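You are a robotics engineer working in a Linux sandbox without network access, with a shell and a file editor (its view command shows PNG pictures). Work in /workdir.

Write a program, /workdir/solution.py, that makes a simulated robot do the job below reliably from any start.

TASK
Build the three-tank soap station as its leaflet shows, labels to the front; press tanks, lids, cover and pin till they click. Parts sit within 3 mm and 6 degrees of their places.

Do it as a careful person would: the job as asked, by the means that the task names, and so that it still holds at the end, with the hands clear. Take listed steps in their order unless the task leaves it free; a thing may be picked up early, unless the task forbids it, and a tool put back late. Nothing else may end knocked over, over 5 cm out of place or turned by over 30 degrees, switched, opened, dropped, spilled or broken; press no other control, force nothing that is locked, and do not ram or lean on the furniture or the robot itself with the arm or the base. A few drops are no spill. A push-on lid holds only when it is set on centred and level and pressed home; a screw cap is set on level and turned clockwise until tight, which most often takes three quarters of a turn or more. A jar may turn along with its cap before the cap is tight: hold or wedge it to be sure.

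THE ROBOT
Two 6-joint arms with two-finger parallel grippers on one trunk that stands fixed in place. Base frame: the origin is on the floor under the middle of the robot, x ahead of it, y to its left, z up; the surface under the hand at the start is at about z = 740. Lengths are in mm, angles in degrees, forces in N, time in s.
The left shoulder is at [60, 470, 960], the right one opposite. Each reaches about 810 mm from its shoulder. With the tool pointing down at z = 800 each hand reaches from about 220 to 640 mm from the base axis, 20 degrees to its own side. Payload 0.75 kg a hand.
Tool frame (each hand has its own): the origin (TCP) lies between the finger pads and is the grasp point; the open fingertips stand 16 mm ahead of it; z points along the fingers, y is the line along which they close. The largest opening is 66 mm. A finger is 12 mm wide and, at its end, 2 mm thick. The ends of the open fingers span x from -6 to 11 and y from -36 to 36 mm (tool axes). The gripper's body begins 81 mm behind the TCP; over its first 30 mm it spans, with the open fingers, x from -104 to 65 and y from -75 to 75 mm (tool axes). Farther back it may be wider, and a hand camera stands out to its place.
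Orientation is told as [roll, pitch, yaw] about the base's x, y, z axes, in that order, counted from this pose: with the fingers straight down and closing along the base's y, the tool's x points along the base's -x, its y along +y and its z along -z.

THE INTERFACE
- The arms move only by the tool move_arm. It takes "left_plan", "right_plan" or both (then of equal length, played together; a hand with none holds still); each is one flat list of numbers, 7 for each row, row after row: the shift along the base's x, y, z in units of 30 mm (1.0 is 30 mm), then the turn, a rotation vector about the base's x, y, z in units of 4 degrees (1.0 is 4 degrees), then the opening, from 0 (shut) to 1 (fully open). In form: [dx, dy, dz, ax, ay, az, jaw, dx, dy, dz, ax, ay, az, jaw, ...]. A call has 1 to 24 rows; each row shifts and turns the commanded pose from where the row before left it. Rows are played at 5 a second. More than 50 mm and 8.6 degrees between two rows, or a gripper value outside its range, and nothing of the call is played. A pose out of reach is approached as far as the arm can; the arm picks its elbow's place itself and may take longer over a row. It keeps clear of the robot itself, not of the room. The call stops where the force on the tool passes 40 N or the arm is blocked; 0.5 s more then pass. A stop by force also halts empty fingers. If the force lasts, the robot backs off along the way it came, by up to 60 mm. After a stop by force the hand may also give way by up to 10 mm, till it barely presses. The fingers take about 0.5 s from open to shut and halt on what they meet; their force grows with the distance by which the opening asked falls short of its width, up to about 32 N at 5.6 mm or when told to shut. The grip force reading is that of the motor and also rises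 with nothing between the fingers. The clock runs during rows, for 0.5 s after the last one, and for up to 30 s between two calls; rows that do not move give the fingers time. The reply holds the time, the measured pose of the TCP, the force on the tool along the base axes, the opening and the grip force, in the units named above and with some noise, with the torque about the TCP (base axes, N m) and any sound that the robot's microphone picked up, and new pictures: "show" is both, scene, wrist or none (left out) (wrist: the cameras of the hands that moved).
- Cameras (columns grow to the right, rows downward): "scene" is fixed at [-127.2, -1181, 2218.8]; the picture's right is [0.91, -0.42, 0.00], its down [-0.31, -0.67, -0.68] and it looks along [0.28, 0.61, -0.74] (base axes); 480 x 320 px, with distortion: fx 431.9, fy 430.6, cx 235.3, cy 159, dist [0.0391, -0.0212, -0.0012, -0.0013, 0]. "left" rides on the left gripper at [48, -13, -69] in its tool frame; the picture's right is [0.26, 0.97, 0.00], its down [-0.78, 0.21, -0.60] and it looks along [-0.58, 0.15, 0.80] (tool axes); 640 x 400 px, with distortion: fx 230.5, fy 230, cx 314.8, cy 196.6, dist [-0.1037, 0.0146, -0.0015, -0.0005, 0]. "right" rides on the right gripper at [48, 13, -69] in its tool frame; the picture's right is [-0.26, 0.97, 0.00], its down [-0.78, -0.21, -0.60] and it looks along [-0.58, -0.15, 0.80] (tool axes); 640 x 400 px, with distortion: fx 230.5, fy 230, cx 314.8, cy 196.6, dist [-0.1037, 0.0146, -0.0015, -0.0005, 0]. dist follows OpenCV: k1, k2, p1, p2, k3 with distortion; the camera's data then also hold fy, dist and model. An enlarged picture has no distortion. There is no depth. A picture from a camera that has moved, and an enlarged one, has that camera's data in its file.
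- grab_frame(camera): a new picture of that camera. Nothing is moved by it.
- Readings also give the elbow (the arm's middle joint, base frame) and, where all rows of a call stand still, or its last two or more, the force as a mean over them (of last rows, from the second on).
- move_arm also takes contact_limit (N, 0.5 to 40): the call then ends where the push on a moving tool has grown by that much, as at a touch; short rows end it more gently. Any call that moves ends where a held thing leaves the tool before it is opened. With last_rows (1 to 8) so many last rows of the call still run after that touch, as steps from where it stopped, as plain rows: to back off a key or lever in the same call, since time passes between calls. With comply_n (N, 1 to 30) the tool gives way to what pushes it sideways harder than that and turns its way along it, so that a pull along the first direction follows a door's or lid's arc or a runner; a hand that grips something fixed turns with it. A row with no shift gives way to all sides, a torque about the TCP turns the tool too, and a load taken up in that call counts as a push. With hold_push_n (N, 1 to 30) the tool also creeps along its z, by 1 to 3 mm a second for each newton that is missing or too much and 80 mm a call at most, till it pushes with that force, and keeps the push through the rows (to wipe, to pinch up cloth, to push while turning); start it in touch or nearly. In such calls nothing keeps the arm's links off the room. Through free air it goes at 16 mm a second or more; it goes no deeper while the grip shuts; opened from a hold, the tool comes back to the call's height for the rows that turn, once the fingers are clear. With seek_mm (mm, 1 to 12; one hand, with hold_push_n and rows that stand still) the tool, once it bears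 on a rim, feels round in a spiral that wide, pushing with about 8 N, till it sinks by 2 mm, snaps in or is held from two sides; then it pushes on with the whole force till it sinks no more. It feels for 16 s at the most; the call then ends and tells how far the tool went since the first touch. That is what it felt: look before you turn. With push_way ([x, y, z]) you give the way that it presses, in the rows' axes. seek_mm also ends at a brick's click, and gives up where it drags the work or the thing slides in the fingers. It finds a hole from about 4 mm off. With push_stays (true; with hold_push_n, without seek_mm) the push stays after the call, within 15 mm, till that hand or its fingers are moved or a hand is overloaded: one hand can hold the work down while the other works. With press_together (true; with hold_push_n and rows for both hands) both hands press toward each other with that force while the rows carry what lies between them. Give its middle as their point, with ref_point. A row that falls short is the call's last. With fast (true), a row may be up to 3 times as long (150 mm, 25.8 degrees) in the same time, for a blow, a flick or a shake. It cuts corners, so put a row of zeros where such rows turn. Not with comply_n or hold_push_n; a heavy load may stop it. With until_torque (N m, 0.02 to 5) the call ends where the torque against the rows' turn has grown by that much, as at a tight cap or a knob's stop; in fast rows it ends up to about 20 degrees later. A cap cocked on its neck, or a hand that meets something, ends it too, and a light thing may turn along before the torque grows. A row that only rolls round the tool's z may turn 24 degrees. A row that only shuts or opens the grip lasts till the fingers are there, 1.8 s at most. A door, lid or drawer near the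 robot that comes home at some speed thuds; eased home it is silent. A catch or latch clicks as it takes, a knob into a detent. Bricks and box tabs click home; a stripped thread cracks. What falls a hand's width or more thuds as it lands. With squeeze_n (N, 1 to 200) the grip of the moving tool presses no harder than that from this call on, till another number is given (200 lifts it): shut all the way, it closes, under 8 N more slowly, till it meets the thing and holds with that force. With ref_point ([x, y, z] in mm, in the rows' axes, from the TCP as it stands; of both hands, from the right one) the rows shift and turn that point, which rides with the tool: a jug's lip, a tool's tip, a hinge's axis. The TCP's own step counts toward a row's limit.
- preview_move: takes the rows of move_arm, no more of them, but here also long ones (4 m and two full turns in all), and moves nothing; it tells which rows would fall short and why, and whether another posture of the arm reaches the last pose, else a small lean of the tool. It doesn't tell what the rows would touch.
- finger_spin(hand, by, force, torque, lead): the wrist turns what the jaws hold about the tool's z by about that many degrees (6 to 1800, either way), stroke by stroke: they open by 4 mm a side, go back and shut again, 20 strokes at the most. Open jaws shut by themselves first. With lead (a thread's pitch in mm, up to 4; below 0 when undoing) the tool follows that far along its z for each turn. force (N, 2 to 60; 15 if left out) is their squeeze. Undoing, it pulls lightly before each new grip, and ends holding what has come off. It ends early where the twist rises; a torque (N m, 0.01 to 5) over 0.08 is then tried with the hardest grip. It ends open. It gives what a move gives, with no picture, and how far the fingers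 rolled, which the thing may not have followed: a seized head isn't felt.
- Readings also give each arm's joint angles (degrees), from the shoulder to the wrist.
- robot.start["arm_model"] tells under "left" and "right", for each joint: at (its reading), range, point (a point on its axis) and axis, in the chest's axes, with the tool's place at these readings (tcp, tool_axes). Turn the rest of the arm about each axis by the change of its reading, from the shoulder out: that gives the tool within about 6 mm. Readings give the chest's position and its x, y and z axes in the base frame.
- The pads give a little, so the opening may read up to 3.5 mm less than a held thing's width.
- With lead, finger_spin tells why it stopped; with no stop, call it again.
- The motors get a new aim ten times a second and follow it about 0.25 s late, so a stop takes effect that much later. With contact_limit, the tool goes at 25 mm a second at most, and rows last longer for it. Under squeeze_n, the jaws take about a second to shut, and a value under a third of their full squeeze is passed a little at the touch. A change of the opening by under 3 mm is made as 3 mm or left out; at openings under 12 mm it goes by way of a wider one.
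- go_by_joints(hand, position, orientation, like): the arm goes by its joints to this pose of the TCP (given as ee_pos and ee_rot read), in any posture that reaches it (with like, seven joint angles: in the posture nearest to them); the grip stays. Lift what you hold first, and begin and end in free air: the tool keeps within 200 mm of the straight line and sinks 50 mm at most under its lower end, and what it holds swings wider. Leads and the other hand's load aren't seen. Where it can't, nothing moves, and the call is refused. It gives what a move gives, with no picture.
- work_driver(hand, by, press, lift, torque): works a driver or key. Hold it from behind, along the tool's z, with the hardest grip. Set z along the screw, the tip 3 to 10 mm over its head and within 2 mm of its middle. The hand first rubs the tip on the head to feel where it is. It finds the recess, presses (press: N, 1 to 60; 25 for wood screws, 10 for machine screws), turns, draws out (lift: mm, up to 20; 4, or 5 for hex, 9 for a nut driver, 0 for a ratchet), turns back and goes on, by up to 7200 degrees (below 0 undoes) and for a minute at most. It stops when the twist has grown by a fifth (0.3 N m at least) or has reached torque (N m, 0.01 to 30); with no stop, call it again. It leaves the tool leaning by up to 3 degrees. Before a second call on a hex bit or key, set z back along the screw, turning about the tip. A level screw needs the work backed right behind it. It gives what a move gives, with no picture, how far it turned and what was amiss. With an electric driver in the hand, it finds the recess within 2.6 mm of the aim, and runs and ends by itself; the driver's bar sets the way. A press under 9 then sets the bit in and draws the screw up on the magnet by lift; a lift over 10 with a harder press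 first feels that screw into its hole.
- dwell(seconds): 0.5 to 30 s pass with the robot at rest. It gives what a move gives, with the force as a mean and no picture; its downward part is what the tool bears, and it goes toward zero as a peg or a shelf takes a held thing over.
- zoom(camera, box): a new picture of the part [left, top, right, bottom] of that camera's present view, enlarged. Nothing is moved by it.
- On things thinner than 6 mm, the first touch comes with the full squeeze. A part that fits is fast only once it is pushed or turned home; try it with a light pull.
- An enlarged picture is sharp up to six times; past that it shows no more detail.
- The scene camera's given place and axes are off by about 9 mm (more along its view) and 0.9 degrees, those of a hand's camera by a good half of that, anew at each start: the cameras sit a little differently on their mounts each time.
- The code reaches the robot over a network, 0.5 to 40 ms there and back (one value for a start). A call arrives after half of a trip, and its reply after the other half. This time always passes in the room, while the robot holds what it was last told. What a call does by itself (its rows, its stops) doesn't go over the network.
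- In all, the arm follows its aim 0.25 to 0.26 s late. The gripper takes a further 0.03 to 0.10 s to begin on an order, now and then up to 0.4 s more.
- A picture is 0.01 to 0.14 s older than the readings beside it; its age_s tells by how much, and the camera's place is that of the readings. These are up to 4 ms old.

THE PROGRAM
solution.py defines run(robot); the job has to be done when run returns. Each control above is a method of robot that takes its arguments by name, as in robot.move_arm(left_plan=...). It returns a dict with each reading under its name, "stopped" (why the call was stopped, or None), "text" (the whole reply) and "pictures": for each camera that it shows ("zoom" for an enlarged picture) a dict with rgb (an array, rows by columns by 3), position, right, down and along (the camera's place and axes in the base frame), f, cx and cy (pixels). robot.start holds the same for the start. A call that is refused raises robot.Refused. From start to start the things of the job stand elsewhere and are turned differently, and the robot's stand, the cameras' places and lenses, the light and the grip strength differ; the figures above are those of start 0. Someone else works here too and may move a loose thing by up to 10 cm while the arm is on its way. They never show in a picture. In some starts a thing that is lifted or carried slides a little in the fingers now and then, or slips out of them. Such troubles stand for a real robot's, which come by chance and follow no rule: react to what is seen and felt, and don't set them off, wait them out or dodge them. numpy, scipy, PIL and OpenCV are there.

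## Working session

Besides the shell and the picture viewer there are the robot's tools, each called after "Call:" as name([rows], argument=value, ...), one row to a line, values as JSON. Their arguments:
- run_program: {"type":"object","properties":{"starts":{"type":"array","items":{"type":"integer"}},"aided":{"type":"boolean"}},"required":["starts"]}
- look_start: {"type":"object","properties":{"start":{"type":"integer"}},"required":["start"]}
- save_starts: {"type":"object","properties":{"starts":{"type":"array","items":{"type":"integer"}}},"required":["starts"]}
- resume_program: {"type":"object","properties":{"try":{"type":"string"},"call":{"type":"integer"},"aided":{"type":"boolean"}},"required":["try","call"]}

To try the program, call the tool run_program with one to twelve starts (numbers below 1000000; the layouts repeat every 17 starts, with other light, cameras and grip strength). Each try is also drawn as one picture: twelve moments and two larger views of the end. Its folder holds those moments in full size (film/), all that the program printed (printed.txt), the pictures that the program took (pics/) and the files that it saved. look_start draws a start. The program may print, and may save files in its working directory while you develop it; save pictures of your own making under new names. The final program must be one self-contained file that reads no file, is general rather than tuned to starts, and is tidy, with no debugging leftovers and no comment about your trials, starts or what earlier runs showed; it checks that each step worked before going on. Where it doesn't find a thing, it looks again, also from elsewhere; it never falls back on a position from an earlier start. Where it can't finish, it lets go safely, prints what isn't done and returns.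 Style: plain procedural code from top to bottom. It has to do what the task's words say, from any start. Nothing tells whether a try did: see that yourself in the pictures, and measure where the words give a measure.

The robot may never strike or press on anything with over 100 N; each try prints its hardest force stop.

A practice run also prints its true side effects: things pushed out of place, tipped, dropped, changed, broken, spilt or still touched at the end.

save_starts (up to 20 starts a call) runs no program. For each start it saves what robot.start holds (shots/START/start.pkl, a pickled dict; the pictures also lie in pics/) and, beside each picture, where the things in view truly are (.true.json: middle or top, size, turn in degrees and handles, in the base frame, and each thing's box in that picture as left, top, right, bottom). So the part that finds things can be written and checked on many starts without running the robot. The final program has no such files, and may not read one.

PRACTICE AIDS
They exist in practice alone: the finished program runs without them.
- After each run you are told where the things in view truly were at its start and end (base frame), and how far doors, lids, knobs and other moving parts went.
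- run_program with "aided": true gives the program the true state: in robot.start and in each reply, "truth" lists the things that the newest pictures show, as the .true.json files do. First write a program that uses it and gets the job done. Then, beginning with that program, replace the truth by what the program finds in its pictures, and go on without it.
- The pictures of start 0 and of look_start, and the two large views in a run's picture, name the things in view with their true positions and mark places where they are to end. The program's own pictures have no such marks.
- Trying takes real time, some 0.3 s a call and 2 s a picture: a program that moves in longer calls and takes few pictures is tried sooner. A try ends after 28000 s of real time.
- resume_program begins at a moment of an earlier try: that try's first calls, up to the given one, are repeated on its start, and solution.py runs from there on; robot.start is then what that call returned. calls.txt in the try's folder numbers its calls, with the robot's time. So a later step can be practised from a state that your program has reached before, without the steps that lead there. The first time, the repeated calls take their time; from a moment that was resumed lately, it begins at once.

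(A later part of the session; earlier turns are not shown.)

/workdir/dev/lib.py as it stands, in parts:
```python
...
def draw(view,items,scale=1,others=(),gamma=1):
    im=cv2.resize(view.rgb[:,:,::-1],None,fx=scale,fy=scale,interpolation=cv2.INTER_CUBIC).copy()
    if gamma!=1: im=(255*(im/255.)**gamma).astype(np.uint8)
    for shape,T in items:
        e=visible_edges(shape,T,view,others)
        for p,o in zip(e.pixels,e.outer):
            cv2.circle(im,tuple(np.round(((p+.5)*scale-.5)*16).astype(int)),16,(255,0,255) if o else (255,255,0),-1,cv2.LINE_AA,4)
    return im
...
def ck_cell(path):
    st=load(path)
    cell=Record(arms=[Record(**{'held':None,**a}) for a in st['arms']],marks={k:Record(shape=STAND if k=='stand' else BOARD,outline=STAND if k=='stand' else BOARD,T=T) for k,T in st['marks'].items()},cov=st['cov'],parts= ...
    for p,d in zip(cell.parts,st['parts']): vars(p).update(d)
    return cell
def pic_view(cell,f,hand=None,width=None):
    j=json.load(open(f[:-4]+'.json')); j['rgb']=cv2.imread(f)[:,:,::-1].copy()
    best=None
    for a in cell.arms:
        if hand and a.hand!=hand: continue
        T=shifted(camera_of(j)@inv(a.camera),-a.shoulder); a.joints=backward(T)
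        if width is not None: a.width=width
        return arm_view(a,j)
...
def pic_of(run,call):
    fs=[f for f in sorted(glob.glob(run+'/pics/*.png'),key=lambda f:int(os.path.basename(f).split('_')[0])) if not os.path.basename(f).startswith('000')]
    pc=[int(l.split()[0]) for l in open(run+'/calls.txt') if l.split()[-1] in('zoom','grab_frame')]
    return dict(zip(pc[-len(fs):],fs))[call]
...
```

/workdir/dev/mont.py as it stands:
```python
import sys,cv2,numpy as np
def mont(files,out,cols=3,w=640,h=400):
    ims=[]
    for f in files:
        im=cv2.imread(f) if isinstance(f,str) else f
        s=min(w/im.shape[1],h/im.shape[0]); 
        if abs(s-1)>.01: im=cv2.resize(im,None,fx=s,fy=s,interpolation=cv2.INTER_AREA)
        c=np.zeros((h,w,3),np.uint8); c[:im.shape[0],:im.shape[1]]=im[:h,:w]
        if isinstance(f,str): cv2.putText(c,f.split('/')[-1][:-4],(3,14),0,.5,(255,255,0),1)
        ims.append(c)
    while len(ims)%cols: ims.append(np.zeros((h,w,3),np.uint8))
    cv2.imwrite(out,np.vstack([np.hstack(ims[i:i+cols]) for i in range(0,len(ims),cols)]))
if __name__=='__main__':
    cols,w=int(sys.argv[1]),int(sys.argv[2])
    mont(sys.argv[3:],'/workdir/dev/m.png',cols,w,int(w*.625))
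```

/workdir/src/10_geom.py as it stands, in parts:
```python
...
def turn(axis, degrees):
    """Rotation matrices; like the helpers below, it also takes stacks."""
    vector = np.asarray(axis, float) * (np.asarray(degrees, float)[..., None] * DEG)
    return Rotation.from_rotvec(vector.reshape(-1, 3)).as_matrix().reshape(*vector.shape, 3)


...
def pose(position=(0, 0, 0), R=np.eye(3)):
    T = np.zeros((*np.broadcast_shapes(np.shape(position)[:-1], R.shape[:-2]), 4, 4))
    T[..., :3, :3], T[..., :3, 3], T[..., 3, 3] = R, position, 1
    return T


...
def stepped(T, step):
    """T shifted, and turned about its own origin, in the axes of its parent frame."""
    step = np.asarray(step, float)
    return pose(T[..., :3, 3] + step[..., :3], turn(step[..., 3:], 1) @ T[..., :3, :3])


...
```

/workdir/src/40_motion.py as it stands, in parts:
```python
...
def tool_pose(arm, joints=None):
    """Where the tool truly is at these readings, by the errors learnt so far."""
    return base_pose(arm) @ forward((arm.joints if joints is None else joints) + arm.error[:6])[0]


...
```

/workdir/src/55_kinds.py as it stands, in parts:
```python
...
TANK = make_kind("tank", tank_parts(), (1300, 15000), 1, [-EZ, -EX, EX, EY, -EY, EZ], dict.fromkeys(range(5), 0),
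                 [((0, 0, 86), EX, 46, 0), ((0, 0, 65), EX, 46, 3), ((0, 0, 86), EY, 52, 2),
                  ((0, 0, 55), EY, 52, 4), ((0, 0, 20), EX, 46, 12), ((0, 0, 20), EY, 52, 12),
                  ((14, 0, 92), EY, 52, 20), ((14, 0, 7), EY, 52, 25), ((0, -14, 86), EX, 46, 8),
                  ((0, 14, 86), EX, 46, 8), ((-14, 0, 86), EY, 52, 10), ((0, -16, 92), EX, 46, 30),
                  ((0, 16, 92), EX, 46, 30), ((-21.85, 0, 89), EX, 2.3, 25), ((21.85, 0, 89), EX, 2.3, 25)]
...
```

```bash
cd /workdir; cat > dev/takes.py <<'E'
import re,sys,glob,numpy as np
rows=[]
for f in sorted(glob.glob('runs/0[23][0-9]_start*/log.txt')):
    if int(f[5:8])<int(sys.argv[1]): continue
    L=open(f).read().splitlines()
    for i,l in enumerate(L):
        m=re.match(r'(\d+) take (.*?) ([\d.]+) (\d+) \[(.*)\]',l)
        if m:
            st=np.array(m[5].split(),float); t=re.search(r'truth .*?\[(.*?)\] tilt ([\d.]+) (\d+) yaw (\S+)',L[i+1])
            nxt=next((x for x in L[i+1:] if 'TROUBLE' in x or ' load ' in x),'')
            e=(np.linalg.norm(np.array(t[1].split(),float)),abs(float(t[2])-float(t[3])),float(t[4])) if t else (-1,-1,-1)
            rows.append((f[5:16],m[1],m[2],float(m[3]),int(m[4]),np.linalg.norm(st[:3]),np.linalg.norm(st[3:]),*e,nxt.split('TROUBLE')[1][:45] if 'TROUBLE' in nxt else ''))
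print(len(rows),'shift pct',np.percentile([r[5] for r in rows],[50,90,97,99]).round(1),'score pct',np.percentile([r[3] for r in rows],[1,3,10,50]))
for r in rows:
    if r[5]>4.5 or r[6]>4 or r[3]<.3 or r[8]>6 or r[7]>5.5 or r[10]: print('%s %s %s score %.2f n %d shift %.1f turn %.1f | err %.1f tilt %.0f yaw %.0f %s'%r)
E
python3 dev/takes.py 29; echo; grep -h -A1 "SLID" runs/029*/log.txt runs/03*/log.txt | grep -v "^--" | cut -c1-150 | head -50
```

```text
453 shift pct [1.5 2.9 4.1 8. ] score pct [0.2856 0.4    0.47   0.63  ]
029_start27 63 drip pan score 0.51 n 560 shift 2.5 turn 0.5 | err 5.8 tilt 0 yaw 0 
029_start27 93 drip pan score 0.44 n 686 shift 0.8 turn 1.3 | err 6.7 tilt 1 yaw 0 
029_start28 431 green push plate score 0.10 n 161 shift 8.5 turn 0.7 | err -1.0 tilt -1 yaw -1  the green push plate does not lie as it did
029_start29 567 soap tank score 0.54 n 467 shift 8.2 turn 4.4 | err 4.8 tilt 0 yaw -4 
029_start30 66 drip pan score 0.53 n 544 shift 2.8 turn 0.8 | err 12.9 tilt 1 yaw 1 
029_start30 645 soap tank score 0.70 n 567 shift 1.1 turn 0.2 | err 5.7 tilt 0 yaw 0 
029_start31 65 drip pan score 0.53 n 711 shift 4.0 turn 1.5 | err 6.5 tilt 2 yaw 0 
029_start31 92 drip pan score 0.58 n 675 shift 5.5 turn 0.4 | err 5.4 tilt 0 yaw 1 
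029_start31 268 gel pump score 0.56 n 210 shift 3.7 turn 3.1 | err 2.3 tilt 0 yaw -2  the fingers missed the gel pump
029_start31 290 gel pump score 0.55 n 196 shift 7.2 turn 1.8 | err 2.3 tilt 1 yaw -2  the fingers missed the gel pump
029_start32 418 green push plate score 0.15 n 161 shift 8.8 turn 0.5 | err -1.0 tilt -1 yaw -1  the green push plate does not lie as it did
029_start32 968 top cover score 0.65 n 364 shift 10.6 turn 0.1 | err 6.0 tilt 0 yaw -0 
033_start33 70 drip pan score 0.60 n 563 shift 2.8 turn 0.8 | err 5.7 tilt 1 yaw -0 
033_start34 70 drip pan score 0.56 n 547 shift 2.4 turn 0.6 | err 7.9 tilt 0 yaw 2 
033_start34 168 lotion pump score 0.66 n 188 shift 1.2 turn 0.0 | err 7.8 tilt 0 yaw 37 
033_start34 218 gel pump score 0.69 n 233 shift 0.7 turn 0.2 | err 6.0 tilt 0 yaw 68 
033_start34 342 orange push plate score 0.55 n 137 shift 1.0 turn 1.3 | err 6.6 tilt 1 yaw 1 
033_start34 460 soap tank score 0.66 n 557 shift 1.5 turn 0.2 | err 6.5 tilt 0 yaw 1 
033_start34 501 soap tank score 0.78 n 332 shift 1.1 turn 0.6 | err 7.0 tilt 0 yaw 1 
033_start34 749 lotion lid score 0.82 n 132 shift 1.1 turn 0.2 | err 5.9 tilt 0 yaw 1 
033_start35 62 drip pan score 0.53 n 466 shift 2.7 turn 0.7 | err 6.2 tilt 1 yaw 0 
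033_start35 439 blue push plate score 0.13 n 137 shift 7.9 turn 0.5 | err -1.0 tilt -1 yaw -1  the blue push plate does not lie as it did
033_start36 113 drip pan score 0.55 n 504 shift 2.8 turn 0.5 | err 6.9 tilt 0 yaw 0 
033_start36 139 drip pan score 0.60 n 550 shift 2.1 turn 0.5 | err 6.6 tilt 1 yaw 0 
033_start37 67 drip pan score 0.47 n 543 shift 2.7 turn 0.9 | err 5.6 tilt 1 yaw 0 
034_start38 62 drip pan score 0.61 n 639 shift 3.3 turn 0.5 | err 6.3 tilt 0 yaw -0 
034_start39 69 drip pan score 0.55 n 658 shift 3.2 turn 0.8 | err 12.1 tilt 1 yaw 1 
034_start39 484 soap tank score 0.78 n 235 shift 1.3 turn 0.2 | err 6.8 tilt 0 yaw 1 
034_start40 110 drip pan score 0.55 n 421 shift 4.5 turn 1.6 | err 5.5 tilt 2 yaw -0 
034_start40 413 orange push plate score 0.15 n 155 shift 10.7 turn 0.8 | err -1.0 tilt -1 yaw -1  the orange push plate does not lie as it did
034_start41 64 drip pan score 0.52 n 582 shift 2.7 turn 0.8 | err 5.9 tilt 1 yaw -1 
034_start41 90 drip pan score 0.56 n 596 shift 2.1 turn 0.6 | err 6.1 tilt 0 yaw -0 
034_start42 72 drip pan score 0.61 n 615 shift 3.0 turn 0.6 | err 9.9 tilt 1 yaw -0 
034_start42 490 soap tank score 0.66 n 363 shift 1.4 turn 0.2 | err 6.5 tilt 0 yaw -1 
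034_start42 531 gel tank score 0.57 n 519 shift 4.1 turn 1.9 | err 6.3 tilt 2 yaw -0 
034_start42 643 lotion lid score 0.82 n 132 shift 0.9 turn 0.3 | err 6.2 tilt 0 yaw -1 
034_start43 67 drip pan score 0.63 n 628 shift 2.0 turn 0.4 | err 7.8 tilt 0 yaw 1 
034_start44 63 drip pan score 0.45 n 503 shift 4.3 turn 1.8 | err 7.1 tilt 2 yaw -0 
034_start45 135 drip pan score 0.27 n 621 shift 3.9 turn 1.0 | err -1.0 tilt -1 yaw -1  the drip pan does not lie as it did
037_start47 64 drip pan score 0.52 n 677 shift 1.2 turn 0.8 | err 12.6 tilt 1 yaw 0 
037_start47 377 green push plate score 0.30 n 137 shift 7.2 turn 1.4 | err 13.7 tilt 89 yaw 0  the fingers missed the green push plate
037_start50 68 drip pan score 0.59 n 596 shift 3.4 turn 0.7 | err 5.6 tilt 1 yaw -0 

972 load gel tank 0.66 391 [ 2.  -1.4  0.   0.6  0.4 -0.1] 0.64 [ 3.5 -1.4  0.1  0.6  1.2  0. ] SLID
972   truth gel tank [-1.9 -0.6 -1.1] tilt 1.4 1 yaw 0.1 off [0.2 1.4 0. ]
173 load drip pan 0.5 445 [ 2.  -0.3  5.9 -0.2  4.3  0.1] 0.5 [ 2.  -0.3  6.1 -0.3  4.4  0. ] SLID
173   truth drip pan [ 2.7 -1.2 -0.5] tilt 4.0 4 yaw 0.1 off [-8.2 -1.1  0. ]
1102 load lock pin 0.23 114 [ 0.1  0.2  0.5 -0.1 -0.1  0.1] 0.36 [ 0.5  0.2 -0.2 -3.6 -0.9  1.8] SLID
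1102   truth lock pin [-1.  -0.3  0.6] tilt 73.3 73 yaw -0.1 off [-7.5 -1.3  0. ]
83 load drip pan 0.45 868 [ 1.6  0.1  4.   0.1  4.7 -0. ] 0.45 [1.8 0.3 3.9 0.1 4.9 0. ] SLID
83   truth drip pan [-6.5  7.3 -1.5] tilt 0.1 1 yaw 0.1 off 0
974 load top cover 0.61 265 [ 0.2 -0.1  0.7 -0.1  0.2  0.1] 0.7 [ 5.6 -0.2  5.3  0.2  0.3  0.3] SLID
974   truth top cover [-2.3  1.5  0.4] tilt 0.4 0 yaw -0.6 off [-0.9 -5.3  0. ]
335 load green push plate 0.4 115 [-0.  -0.2 -1.1 -0.1 -0.5 -0.4] 0.51 [-3.7  0.8 -2.4 -1.9 -7.7  0.1] SLID
335   truth green push plate [-2.1  1.  -0.5] tilt 7.9 6 yaw -0.5 off [-1.8 -0.   0. ]
956 load top cover 0.6 567 [-5.7 -0.6  3.6  0.5 -0.1  0.4] 0.56 [-7.9 -0.8  4.6  1.  -1.8  1. ] SLID
956   truth top cover [ 0.2 -0.6  1.7] tilt 1.1 1 yaw -0.1 off [-2.5  1.1  0. ]
359 load green push plate 0.7 84 [-0.5  0.  -0.2 -0.   0.1  0. ] 0.54 [ 0.   0.1  0.  -0.   1.1 -0. ] SLID
359   truth green push plate [ 0.3  1.7 -0.7] tilt 1.0 0 yaw -0.3 off [-0.3 -3.7  0. ]
329 load green push plate 0.63 84 [ 1.3 -0.2  0.5  0.1 -0.  -0.1] 0.56 [ 1.1 -0.3  0.2  0.3 -0.6 -0.1] SLID
329   truth green push plate [-1.   0.5  0.5] tilt 0.5 0 yaw 0.6 off [-5.4 -0.3  0. ]
337 load green push plate 0.46 168 [-0.   0.   0.1 -0.  -0.  -0. ] 0.44 [-0.1 -0.1  0.1  0.1 -0.2  0. ] SLID
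337   truth green push plate [-0.6 -0.3 -0. ] tilt 0.5 0 yaw 0.6 off [-5.4 -0.4  0. ]
345 load green push plate 0.37 84 [ 1.5 -0.   1.1  0.   0.2 -0.1] 0.36 [ 4.8 -0.4  2.4  1.4  6.9 -0.7] SLID
345   truth green push plate [ 1.4 -1.2 -0.2] tilt 7.0 1 yaw 0.7 off [-8.1 -1.7  0. ]
935 load lotion tank 0.61 557 [-5.   0.4  1.4  0.2 -0.1 -0.2] 0.61 [-5.7  0.4  1.6  0.3 -0.3 -0.2] SLID
935   truth lotion tank [ 0.7 -1.  -1. ] tilt 0.5 1 yaw -0.2 off [-6.7 -1.1  0. ]
225 load gel pump 0.58 255 [ 1.3  0.   5.8  0.   6.1 -0. ] 0.58 [ 2.3 -0.   5.9  0.1  7.5  0.2] SLID
225   truth gel pump [-0.2  0.2  0.4] tilt 2.9 3 yaw 56.4 off [10.8  6.3  0. ]
335 load green push plate 0.36 168 [-0.3  0.1 -0.   0.   0.  -0. ] 0.41 [-3.7 -0.1 -1.7  0.2 -6.6  0. ] SLID
335   truth green push plate [-2.2 -1.1 -0.8] tilt 6.7 1 yaw 0.9 off [10.7  6.   0. ]
673 load gel tank 0.62 393 [-0.7 -0.4 -0.1  0.3 -0.1  0.1] 0.62 [ 1.2 -0.3  0.4  0.2  1.1  0.3] SLID
673   truth gel tank [ 3.6  1.4 -1.3] tilt 0.8 1 yaw 0.0 off [9.6 6.2 0. ]
355 load green push plate 0.44 168 [ 2.2  0.1  0.7 -0.1  0.   0.1] 0.42 [ 1.3  0.2  0.2 -0.3 -1.9  0. ] SLID
355   truth green push plate [-0.3  0.9 -0.7] tilt 2.0 0 yaw -0.4 off [-0.2 -4.4  0. ]
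546 load gel tank 0.46 1092 [ 2.6 -0.2  0.2  0.   1.8  0.5] 0.55 [-13.6  -0.5  -2.5   0.   -7.5   1.1] SLID
546   truth gel tank [-1.1 -8.5 -1.3] tilt 9.5 0 yaw -1.1 off [ 2.3 -6.2  0. ]
563 load soap tank 0.51 1147 [ 0.3  0.3 -0.9 -0.6 -0.5 -0.6] 0.52 [ 0.7  1.1 -1.6 -1.8 -0.7 -1.9] SLID
563   truth soap tank [-2.   0.5  0.4] tilt 0.4 1 yaw 3.3 off [-4.1  4.4  0. ]
843 load gel tank 0.49 1094 [-2.2 -1.  -0.2  0.7 -0.8 -0.3] 0.66 [-3.3 -1.  -0.2  0.7 -1.5 -0.2] SLID
843   truth gel tank [-0.9 -2.1 -0.7] tilt 0.2 1 yaw 0.5 off [-0.   2.2  0. ]
364 load green push plate 0.37 77 [-0.7  0.3  1.9 -0.1  0.1  0.5] 0.37 [-4.8  0.6  2.2 -0.4 -5.4  1. ] SLID
364   truth green push plate [-1.4  1.  -2.6] tilt 5.5 2 yaw -0.7 off [-7.8  7.7  0. ]
538 load soap tank 0.65 636 [-1.5 -0.5 -0.6 -0.1 -0.3 -0.6] 0.63 [-1.9 -0.2 -0.8 -0.7 -0.8 -1.4] SLID
538   truth soap tank [-0.7  1.1 -0.1] tilt 1.1 0 yaw 0.6 off [ 0.2 -3.   0. ]
```

```bash
cd /workdir; python3 - <<'E'
import re,glob
for f in sorted(glob.glob('runs/0[23][0-9]_start*/log.txt')):
    if int(f[5:8])<29: continue
    L=open(f).read().splitlines()
    for i,l in enumerate(L):
        if ' put [' in l:
            pl=[x for x in L[:i] if ' plan ' in x or ' clear ' in x or 'TROUBLE' in x][-1]
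            tr=[x for x in L[:i] if 'truth' in x][-1]
            k=next((k for k in range(i,len(L)) if ' take ' in L[k] or ' inspect ' in L[k]),None)
            if k and 'plate' in tr:
                t=re.search(r'tilt ([\d.]+) (\d+)',tr); pl=re.sub(r"np.float64|[()',]|push plate|plan",'',pl)
                print(f[5:16],pl[:70].ljust(62),'held',t[1],t[2],'|',l.split('put')[1].replace('  ',' '),'|',' '.join(L[k].split()[1:7]).replace('push plate',''))
E
```

```text
029_start27 336  green  [left 44.0 160 0 right 44.0 160 0]                 held 0.6 0 |  [-1.1 0.2 -0.7 -0.  0.2 0. ] | take green  0.53 137
029_start27 414  orange  [left 44.0 140 90 right 44.0 120 0]               held 90.2 90 |  [ 1.4 -0.7 0.2 -0.4 -0.3 -0. ] | take orange  0.73 161
029_start27 491  blue  [left 44.0 160 90 right 44.0 110 0]                 held 90.0 90 |  [ 1.2 -1.3 -0.8 -0.3 -0.2 0.4] | take blue  0.7 161
029_start28 403  green  [left 19.5 150 0 left 44.0 140 0]                  held 0.2 1 |  [-0.5 -0.2 -1.2 -0.  0.3 0.1] | take green  0.1 161
029_start28 449  orange  [left 44.0 140 90 right 44.0 130 0]               held 90.9 91 |  [ 0.3 -0.3 -0.3 -0.3 -0.3 -0.1] | take orange  0.71 161
029_start28 531  blue  [left 44.0 170 90 right 44.0 130 0]                 held 89.9 90 |  [-0.9 0.3 -0.1 0.1 -0.1 -0.1] | take blue  0.68 161
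029_start28 610  green  [left 36.0 150 90 left 44.0 130 0]                 held 90.3 90 |  [-0.1 1.4 -1.9 0.3 -0.1 0.3] | take green  0.64 161
029_start29 64 clear green  True [ 479.7 -370.7  750. ]                    held 0.3 0 |  [-0.9 -0.6 -1. -0.1 0.3 0.3] | inspect drip pan 2 0.48 208
029_start29 350  green  [right 44.0 170 0 right 44.0 140 0]                held 0.5 1 |  [ 1.9 1.2 -0.5 0.1 -0.3 -0. ] | take green  0.44 161
029_start29 416  orange  [left 44.0 140 90 right 44.0 120 0]               held 90.3 90 |  [ 0. -0.8 -0.8 -0.3 -0.1 -0.2] | take orange  0.56 161
029_start29 488  blue  [left 44.0 160 90 right 44.0 120 0]                 held 90.6 91 |  [-0.8 0. -1.1 0.1 -0.2 0.3] | take blue  0.71 161
029_start30 387  green  [left 44.0 180 90 left 44.0 140 0 left 44.0 160 0] held 89.8 90 |  [ 0.1 0.6 -1.3 -0.1 -0.  0. ] | take green  0.51 161
029_start30 411  green  [left 44.0 140 0 left 44.0 160 0]                  held 0.4 0 |  [ 0.5 -0.1 -1.3 -0.1 -0.  0.3] | inspect green  2 0.43
029_start30 459  green  [left 44.0 180 90 left 44.0 130 0]                 held 90.1 90 |  [-0.5 -0.3 -1. -0.1 0.1 -0. ] | take green  0.63 161
029_start32 67 clear green  True [ 492.4 -476.7  759.8]                    held 89.8 89 |  [ 2.2 -0.9 0.1 -0.1 -0.2 -0.6] | inspect drip pan 2 0.48 193
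029_start32 384  green  [right 44.0 140 0 right 44.0 140 0]                held 0.8 1 |  [ 0.8 -0.1 -1.  0. -0.2 -0. ] | take green  0.15 161
029_start32 436  orange  [left 44.0 140 90 right 44.0 120 0]               held 90.0 90 |  [ 0. -0.7 -0.1 -0.1 -0.2 -0.4] | take orange  0.7 161
029_start32 511  blue  [left 44.0 140 90 right 44.0 120 0]                 held 90.2 90 |  [-0.1 0.2 -0.2 0.1 0. -0. ] | take blue  0.7 161
033_start31 319  green  [left 19.5 160 0 left 44.0 160 0]                  held 0.6 4 |  [ 1.3 -1.9 0.4 -0.5 -0.2 -0.2] | take green  0.73 84
033_start31 450  blue  [left 44.0 140 90 right 44.0 120 0]                 held 88.8 88 |  [-0.2 0.7 0.1 0.2 -0.3 0.4] | take blue  0.69 161
033_start33 317  green  [left 44.0 170 0 left 44.0 160 0]                  held 0.3 0 |  [-0.7 -0.1 -0.9 0.1 0.1 -0. ] | take green  0.68 84
033_start33 442  blue  [left 44.0 130 90 right 44.0 110 0]                 held 89.9 90 |  [ 0.2 -0.6 -0.4 -0.4 0.  0.2] | take blue  0.6 161
033_start34 260  green  [left 44.0 170 0 left 44.0 160 0]                  held 0.2 0 |  [-0.2 1. -1.2 0.1 -0.  0.2] | take green  0.52 161
033_start34 381  blue  [left 44.0 150 90 right 44.0 120 0]                 held 89.8 90 |  [-0.3 -0.9 -0. -0.2 -0.3 -0.1] | take blue  0.42 150
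033_start35 408  blue  [left 44.0 160 0 right 44.0 160 0]                  held 0.4 1 |  [ 0.3 -0.3 -0.3 -0. -0.1 -0.1] | take blue  0.13 137
033_start35 461  blue  [left 44.0 150 90 right 44.0 110 0]                 held 90.0 90 |  [ 0.  0.8 -0.4 -0.1 0.1 0.1] | take blue  0.58 161
033_start36 568  blue  [left 44.0 140 90 right 44.0 120 0]                 held 89.8 89 |  [-0.3 0.1 0.2 -0. -0.2 0.1] | take blue  0.71 161
033_start37 331  green  [left 19.5 150 0 left 44.0 160 0]                  held 7.0 1 |  [-0.1 -2.5 1.6 -0.5 0.1 -0. ] | take green  0.62 84
033_start37 400  blue  [left 44.0 140 90 right 44.0 120 0]                 held 90.4 90 |  [ 0. -0.9 -0.1 0.1 -0.1 0.1] | take blue  0.69 161
034_start38 306  orange  [left 44.0 160 0 right 44.0 140 0]                held 0.7 0 |  [ 0.4 0.1 -1.3 -0. -0.2 -0.1] | take orange  0.49 161
034_start38 379  blue  [left 44.0 170 90 right 44.0 110 0]                 held 89.0 89 |  [ 0.1 1.6 -0.6 0.2 0.  0.1] | take blue  0.51 161
034_start38 474  green  [left 44.0 170 90 right 44.0 140 0 right 44.0 160 0] held 90.5 91 |  [ 1.2 -1.4 -0.8 -0.5 -0.1 -0.2] | take green  0.4 161
034_start38 500  green  [right 44.0 140 0 right 44.0 160 0]                held 0.4 1 |  [ 0.3 0.7 -0.5 0.1 0.1 0.2] | take green  0.62 161
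034_start39 404  blue  [left 44.0 140 90 right 44.0 110 0]                 held 90.5 91 |  [ 1.3 -0.5 -0.6 -0. -0.3 0.1] | take blue  0.52 161
034_start40 380  orange  [left 44.0 170 0 right 44.0 150 0]                held 0.6 0 |  [-0.2 -0.6 -0.2 0. -0.1 0.2] | take orange  0.15 155
034_start40 432  blue  [left 44.0 170 90 right 44.0 140 0]                 held 90.1 90 |  [ 0.7 0.7 -0.3 0.3 -0.1 -0.2] | take blue  0.65 161
034_start40 506  orange  [right 44.0 150 90 right 44.0 130 0]              held 90.4 90 |  [ 0.1 1. -0.1 0.1 -0.1 0.4] | take orange  0.71 161
034_start41 277  green  [left 44.0 170 0 left 44.0 160 0]                  held 0.5 1 |  [-0.5 0.3 -1.5 0.1 -0.1 0.3] | take green  0.69 84
034_start41 400  blue  [left 44.0 140 90 right 44.0 120 0]                 held 90.1 90 |  [ 0.1 0.3 0.8 0.2 -0.2 -0.2] | take blue  0.71 161
034_start42 309  green  [left 44.0 130 0 left 44.0 160 0]                  held 0.1 0 |  [ 0.2 -1.2 -0.2 -0.1 -0.1 0.1] | take green  0.72 84
034_start43 326  green  [left 44.0 160 0 left 44.0 140 0]                  held 0.7 0 |  [ 0.1 0.4 -1. -0. -0.1 -0.1] | take green  0.45 148
034_start43 396  orange  [left 44.0 160 0 right 44.0 150 0]                held 0.2 0 |  [ 0.2 0.2 -0.5 -0.1 -0.3 -0.1] | take orange  0.4 137
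034_start43 470  blue  [left 44.0 170 0 right 44.0 160 0]                  held 0.4 0 |  [-0.8 -0.7 -0.9 -0.2 0.2 0.2] | take blue  0.73 84
034_start44 319  green  [right 44.0 180 0 right 44.0 140 0]                held 0.6 1 |  [-2.4 -1.3 -0.2 -0.4 0.5 0. ] | take green  0.49 161
034_start44 395  orange  [left 44.0 140 90 right 44.0 120 0]               held 90.4 90 |  [ 0.3 -0.5 0.2 -0.1 -0.2 0. ] | take orange  0.68 161
034_start44 472  blue  [left 44.0 160 90 right 44.0 110 0]                 held 89.3 89 |  [-0.7 0.2 -0.7 0.2 -0. -0.1] | take blue  0.66 161
034_start45 405  green  [left 19.5 150 0 left 44.0 140 0]                  held 0.4 2 |  [-0.7 0.6 -1.8 0.2 0. -0.5] | take green  0.47 161
034_start45 470  orange  [left 44.0 140 90 right 44.0 130 0]               held 89.8 90 |  [ 0.1 -0.4 -0.1 -0.2 -0. -0.2] | take orange  0.73 161
034_start45 548  blue  [left 44.0 170 90 right 44.0 130 0]                 held 90.5 90 |  [-0.9 -0.7 -0.7 -0.  0.3 -0.1] | take blue  0.61 161
037_start47 344  green  [left 44.0 150 0 left 44.0 160 0]                  held 5.5 2 |  [-0. -1.3 -0.8 -0.4 -0.2 -0.2] | take green  0.3 137
037_start47 423 TROUBLE the green  has slid too far to be fitted           held 89.5 90 |  [ 1.1 -1.7 0.7 -0.2 -0.  0.6] | inspect green  2 0.46
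037_start50 324  green  [left 44.0 170 0 left 44.0 160 0]                  held 0.5 0 |  [-0.7 0. -0.7 -0.2 -0. -0.1] | take green  0.7 84
037_start50 447  blue  [left 44.0 130 90 right 44.0 110 0]                 held 89.6 90 |  [ 0.7 -0.5 -0.1 -0. -0.1 0.2] | take blue  0.73 161
```

```bash
cd /workdir; export OMP_NUM_THREADS=1; awk '$1>=531 && $1<=575' runs/034_start42/log.txt | grep -v "lag\|drive" | cut -c1-150; echo; awk '/CHECKPOINT gel tank/{p=1} /CHECKPOINT (soap|lotion|gel lid)/{p=0} p' runs/037_start50/log.txt | grep -v "lag\|drive\|push" | cut -c1-150
```

```text
531 take gel tank 0.57 519 [-0.7 -3.7 -1.6 -1.9  0.2  0.3]
531   truth gel tank [-5.5 -2.6 -1.6] tilt 1.9 0 yaw -0.3 off [ 2.9 -6.3  0. ]
534 at grip [ 0.3  0.2  0.5 -0.   0.2  0.4]
535 width 44.9 46.0
536 push 1.0 [-1.9 -0.2 -1.2  0.   0.1 -0.1] [-1.7  0.1 -2.4] 44.9
538 load gel tank 0.59 545 [ 2.5 -0.1  0.1 -0.   1.8  0.4] 0.59 [ 2.6 -0.1  0.1 -0.1  1.9  0.7] 
538   truth gel tank [-5.7 -0.9 -1.5] tilt 0.1 0 yaw 0.0 off [ 2.9 -6.3  0. ]
543 stand right 0.39 963 [-1.2 -0.4 -0.1 -0.1  0.   0. ] [0.7 0.7 0.6 0.1 0.1 0.1]
543 load gel tank 0.52 1092 [ 2.6 -0.3  0.4  0.   1.8  0.5] 0.52 [ 2.6 -0.2  0.4 -0.   1.9  0.7] 
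543   truth gel tank [-1.1  0.  -1.3] tilt 0.4 0 yaw -0.7 off [ 2.3 -6.3  0. ]
546 stand right 0.54 470 [-0.3 -0.1 -0.8 -0.1  0.1  0. ] [0.5 0.5 0.5 0.1 0.1 0.1]
546 load gel tank 0.46 1092 [ 2.6 -0.2  0.2  0.   1.8  0.5] 0.55 [-13.6  -0.5  -2.5   0.   -7.5   1.1] SLID
546   truth gel tank [-1.1 -8.5 -1.3] tilt 9.5 0 yaw -1.1 off [ 2.3 -6.2  0. ]
552 board left 0.65 181 [-1.2  0.7 -0.4  0.1  0.1 -0.1] [0.6 0.7 0.5 0.1 0.1 0.1]
552 find stand 0.47 0.47 1779 [ 0.1 -0.6 -0.6 -0.  -0.1 -0.1]
552 stand left 0.53 1508 [-0.4  0.2 -0.4  0.   0.   0.1] [2.1 2.1 0.5 0.1 0.1 0.7]
557 stand right 0.41 1007 [-0.1  0.4 -0.1 -0.1  0.   0.2] [0.8 0.8 0.5 0.1 0.1 0.2]
557 load gel tank 0.45 1100 [-0.1 -0.1  0.4  0.1  0.  -0.1] 0.45 [-0.3  6.4  0.7 -3.6 -0.  -1.2] 
557   truth gel tank [-1.1 -7.7 -3. ] tilt 0.1 9 yaw -1.5 off [ 2.2 -6.4  0. ]
560 stand right 0.13 476 [ 0.5 -2.2 -0.7  0.1 -0.1  0. ] [0.5 0.5 0.5 0.1 0.1 0.1]
560 TROUBLE the stand is not seen where it was
567 stand right 0.33 114 [ 0.8  0.1  0.3  0.  -0.1 -0.1] [0.6 0.6 0.6 0.1 0.1 0.1]
567 board right 0.46 167 [ 0.8 -0.  -0.1  0.   0.  -0.1] [0.6 0.7 0.6 0.1 0.1 0.1]
567 load gel tank 0.43 551 [-0.4 -0.1  0.4  0.2 -0.1 -0.2] 0.35 [-4.  -0.2  0.4  0.3 -2.  -0.1] 
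567   truth gel tank [-7.6 -2.8 -2. ] tilt 0.2 9 yaw -0.8 off [ 1.8 -6.3  0. ]
572 push 1.0 [-0.4  0.2 -2.6  0.2 -0.1  0.3] [-0.7 -1.3  7. ] 44.9
572 put [ 0.3 -0.5  1.1 -0.2  0.1 -0.3]

609 CHECKPOINT gel tank
615 inspect gel tank 2 0.45 416 506 433 0
615 plan gel tank [('right', np.float64(46.0), 170, 0)]
619 stand right 0.0 0 [0. 0. 0. 0. 0. 0.] [0.7 0.6 0.6 0.1 0.1 0.1]
619 board right 0.62 102 [ 1.2  0.6  0.1  0.  -0.1  0. ] [0.7 0.6 0.6 0.1 0.1 0.1]
620 take gel tank 0.69 490 [-1.7 -2.  -1.5 -0.6  0.1  0.5]
620   truth gel tank [-3.5 -1.3 -1.5] tilt 0.6 0 yaw -0.4 off [ 0.5 -4.   0. ]
622 at grip [-0.1  0.6  0.3  0.   0.  -0.1]
623 width 44.9 46.0
626 load gel tank 0.64 537 [ 1.4 -0.6  0.2  0.2  0.7 -0.1] 0.64 [ 1.4 -0.7  0.2  0.2  0.7 -0.1] 
626   truth gel tank [-3.2 -0.  -1.8] tilt 0.3 0 yaw -0.6 off [ 0.5 -4.   0. ]
630 stand right 0.46 1177 [-0.6 -0.4 -0.1 -0.  -0.1 -0. ] [0.6 0.6 0.6 0.1 0.1 0.1]
630 load gel tank 0.57 1074 [ 1.6 -0.6  0.5  0.2  0.8  0. ] 0.54 [-9.6 -0.7  1.1  0.2 -5.4  0.1] 
630   truth gel tank [-0.8  0.4 -0.5] tilt 0.4 0 yaw -0.7 off [ 0.2 -4.2  0. ]
633 stand right 0.58 569 [-0.4 -0.1 -0.2 -0.1  0.1  0. ] [0.5 0.5 0.5 0.1 0.1 0.1]
633 load gel tank 0.53 1074 [ 1.4 -0.5  0.4  0.2  0.7 -0.1] 0.51 [-8.6 -0.4 -3.1 -0.  -5.4  0.1] 
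633   truth gel tank [-0.6 -0.1 -0.7] tilt 0.2 0 yaw -0.5 off [ 0.1 -4.1  0. ]
637 above [ 0.   0.2 -0.1 -0.   0.2 -0. ]
646 HEARD ['heard: snap'] None
655 stand right 0.49 1824 [ 0.4  0.2 -0.2 -0.  -0.  -0.1] [1.1 1.1 0.5 0.1 0.1 0.4]
655 seat gel tank 0.65 1570 650 [ 0.4  0.1  0.5  0.1 -0.5  0.1] [ 0.3  0.1 -0.2]
655   truth gel tank [-0.4 -0.   0.1] tilt 0.5 0 yaw -0.5 off [ 0.5 -3.8  0. ]
```

```bash
cd /workdir; export OMP_NUM_THREADS=1; ls runs/034_start42/ck_05*; python3 - <<'E'
exec(open('/workdir/dev/lib.py').read())
run='runs/034_start42'
cks=sorted(glob.glob(run+'/ck_*.pkl')); cell=ck_cell([c for c in cks if int(c[-8:-4])>546][0])
arm=cell.arms[1]; g=arm.gripped
# poses as logged: slid = stepped(gripped0, s); later gripped = slid
g0=pose(g[:3,3]-[-13.6,-0.5,-2.5],turn(np.array([0,-7.5,1.1]),1).T@g[:3,:3]); firm=stepped(g0,[2.6,-.2,.2,0,1.8,.5])
ims=[]
for c in (545,546):
    v=pic_view(cell,pic_of(run,c),'right',44.9); t=tool_pose(arm,v.joints)
    for T in (firm,g): ims.append(draw(v,[(TANK.shape,t@T)],1.4,gamma=.7))
mont(ims,'/workdir/dev/m.png',2,896,560)
E
```

```text
runs/034_start42/ck_0520.pkl
runs/034_start42/ck_0576.pkl
```

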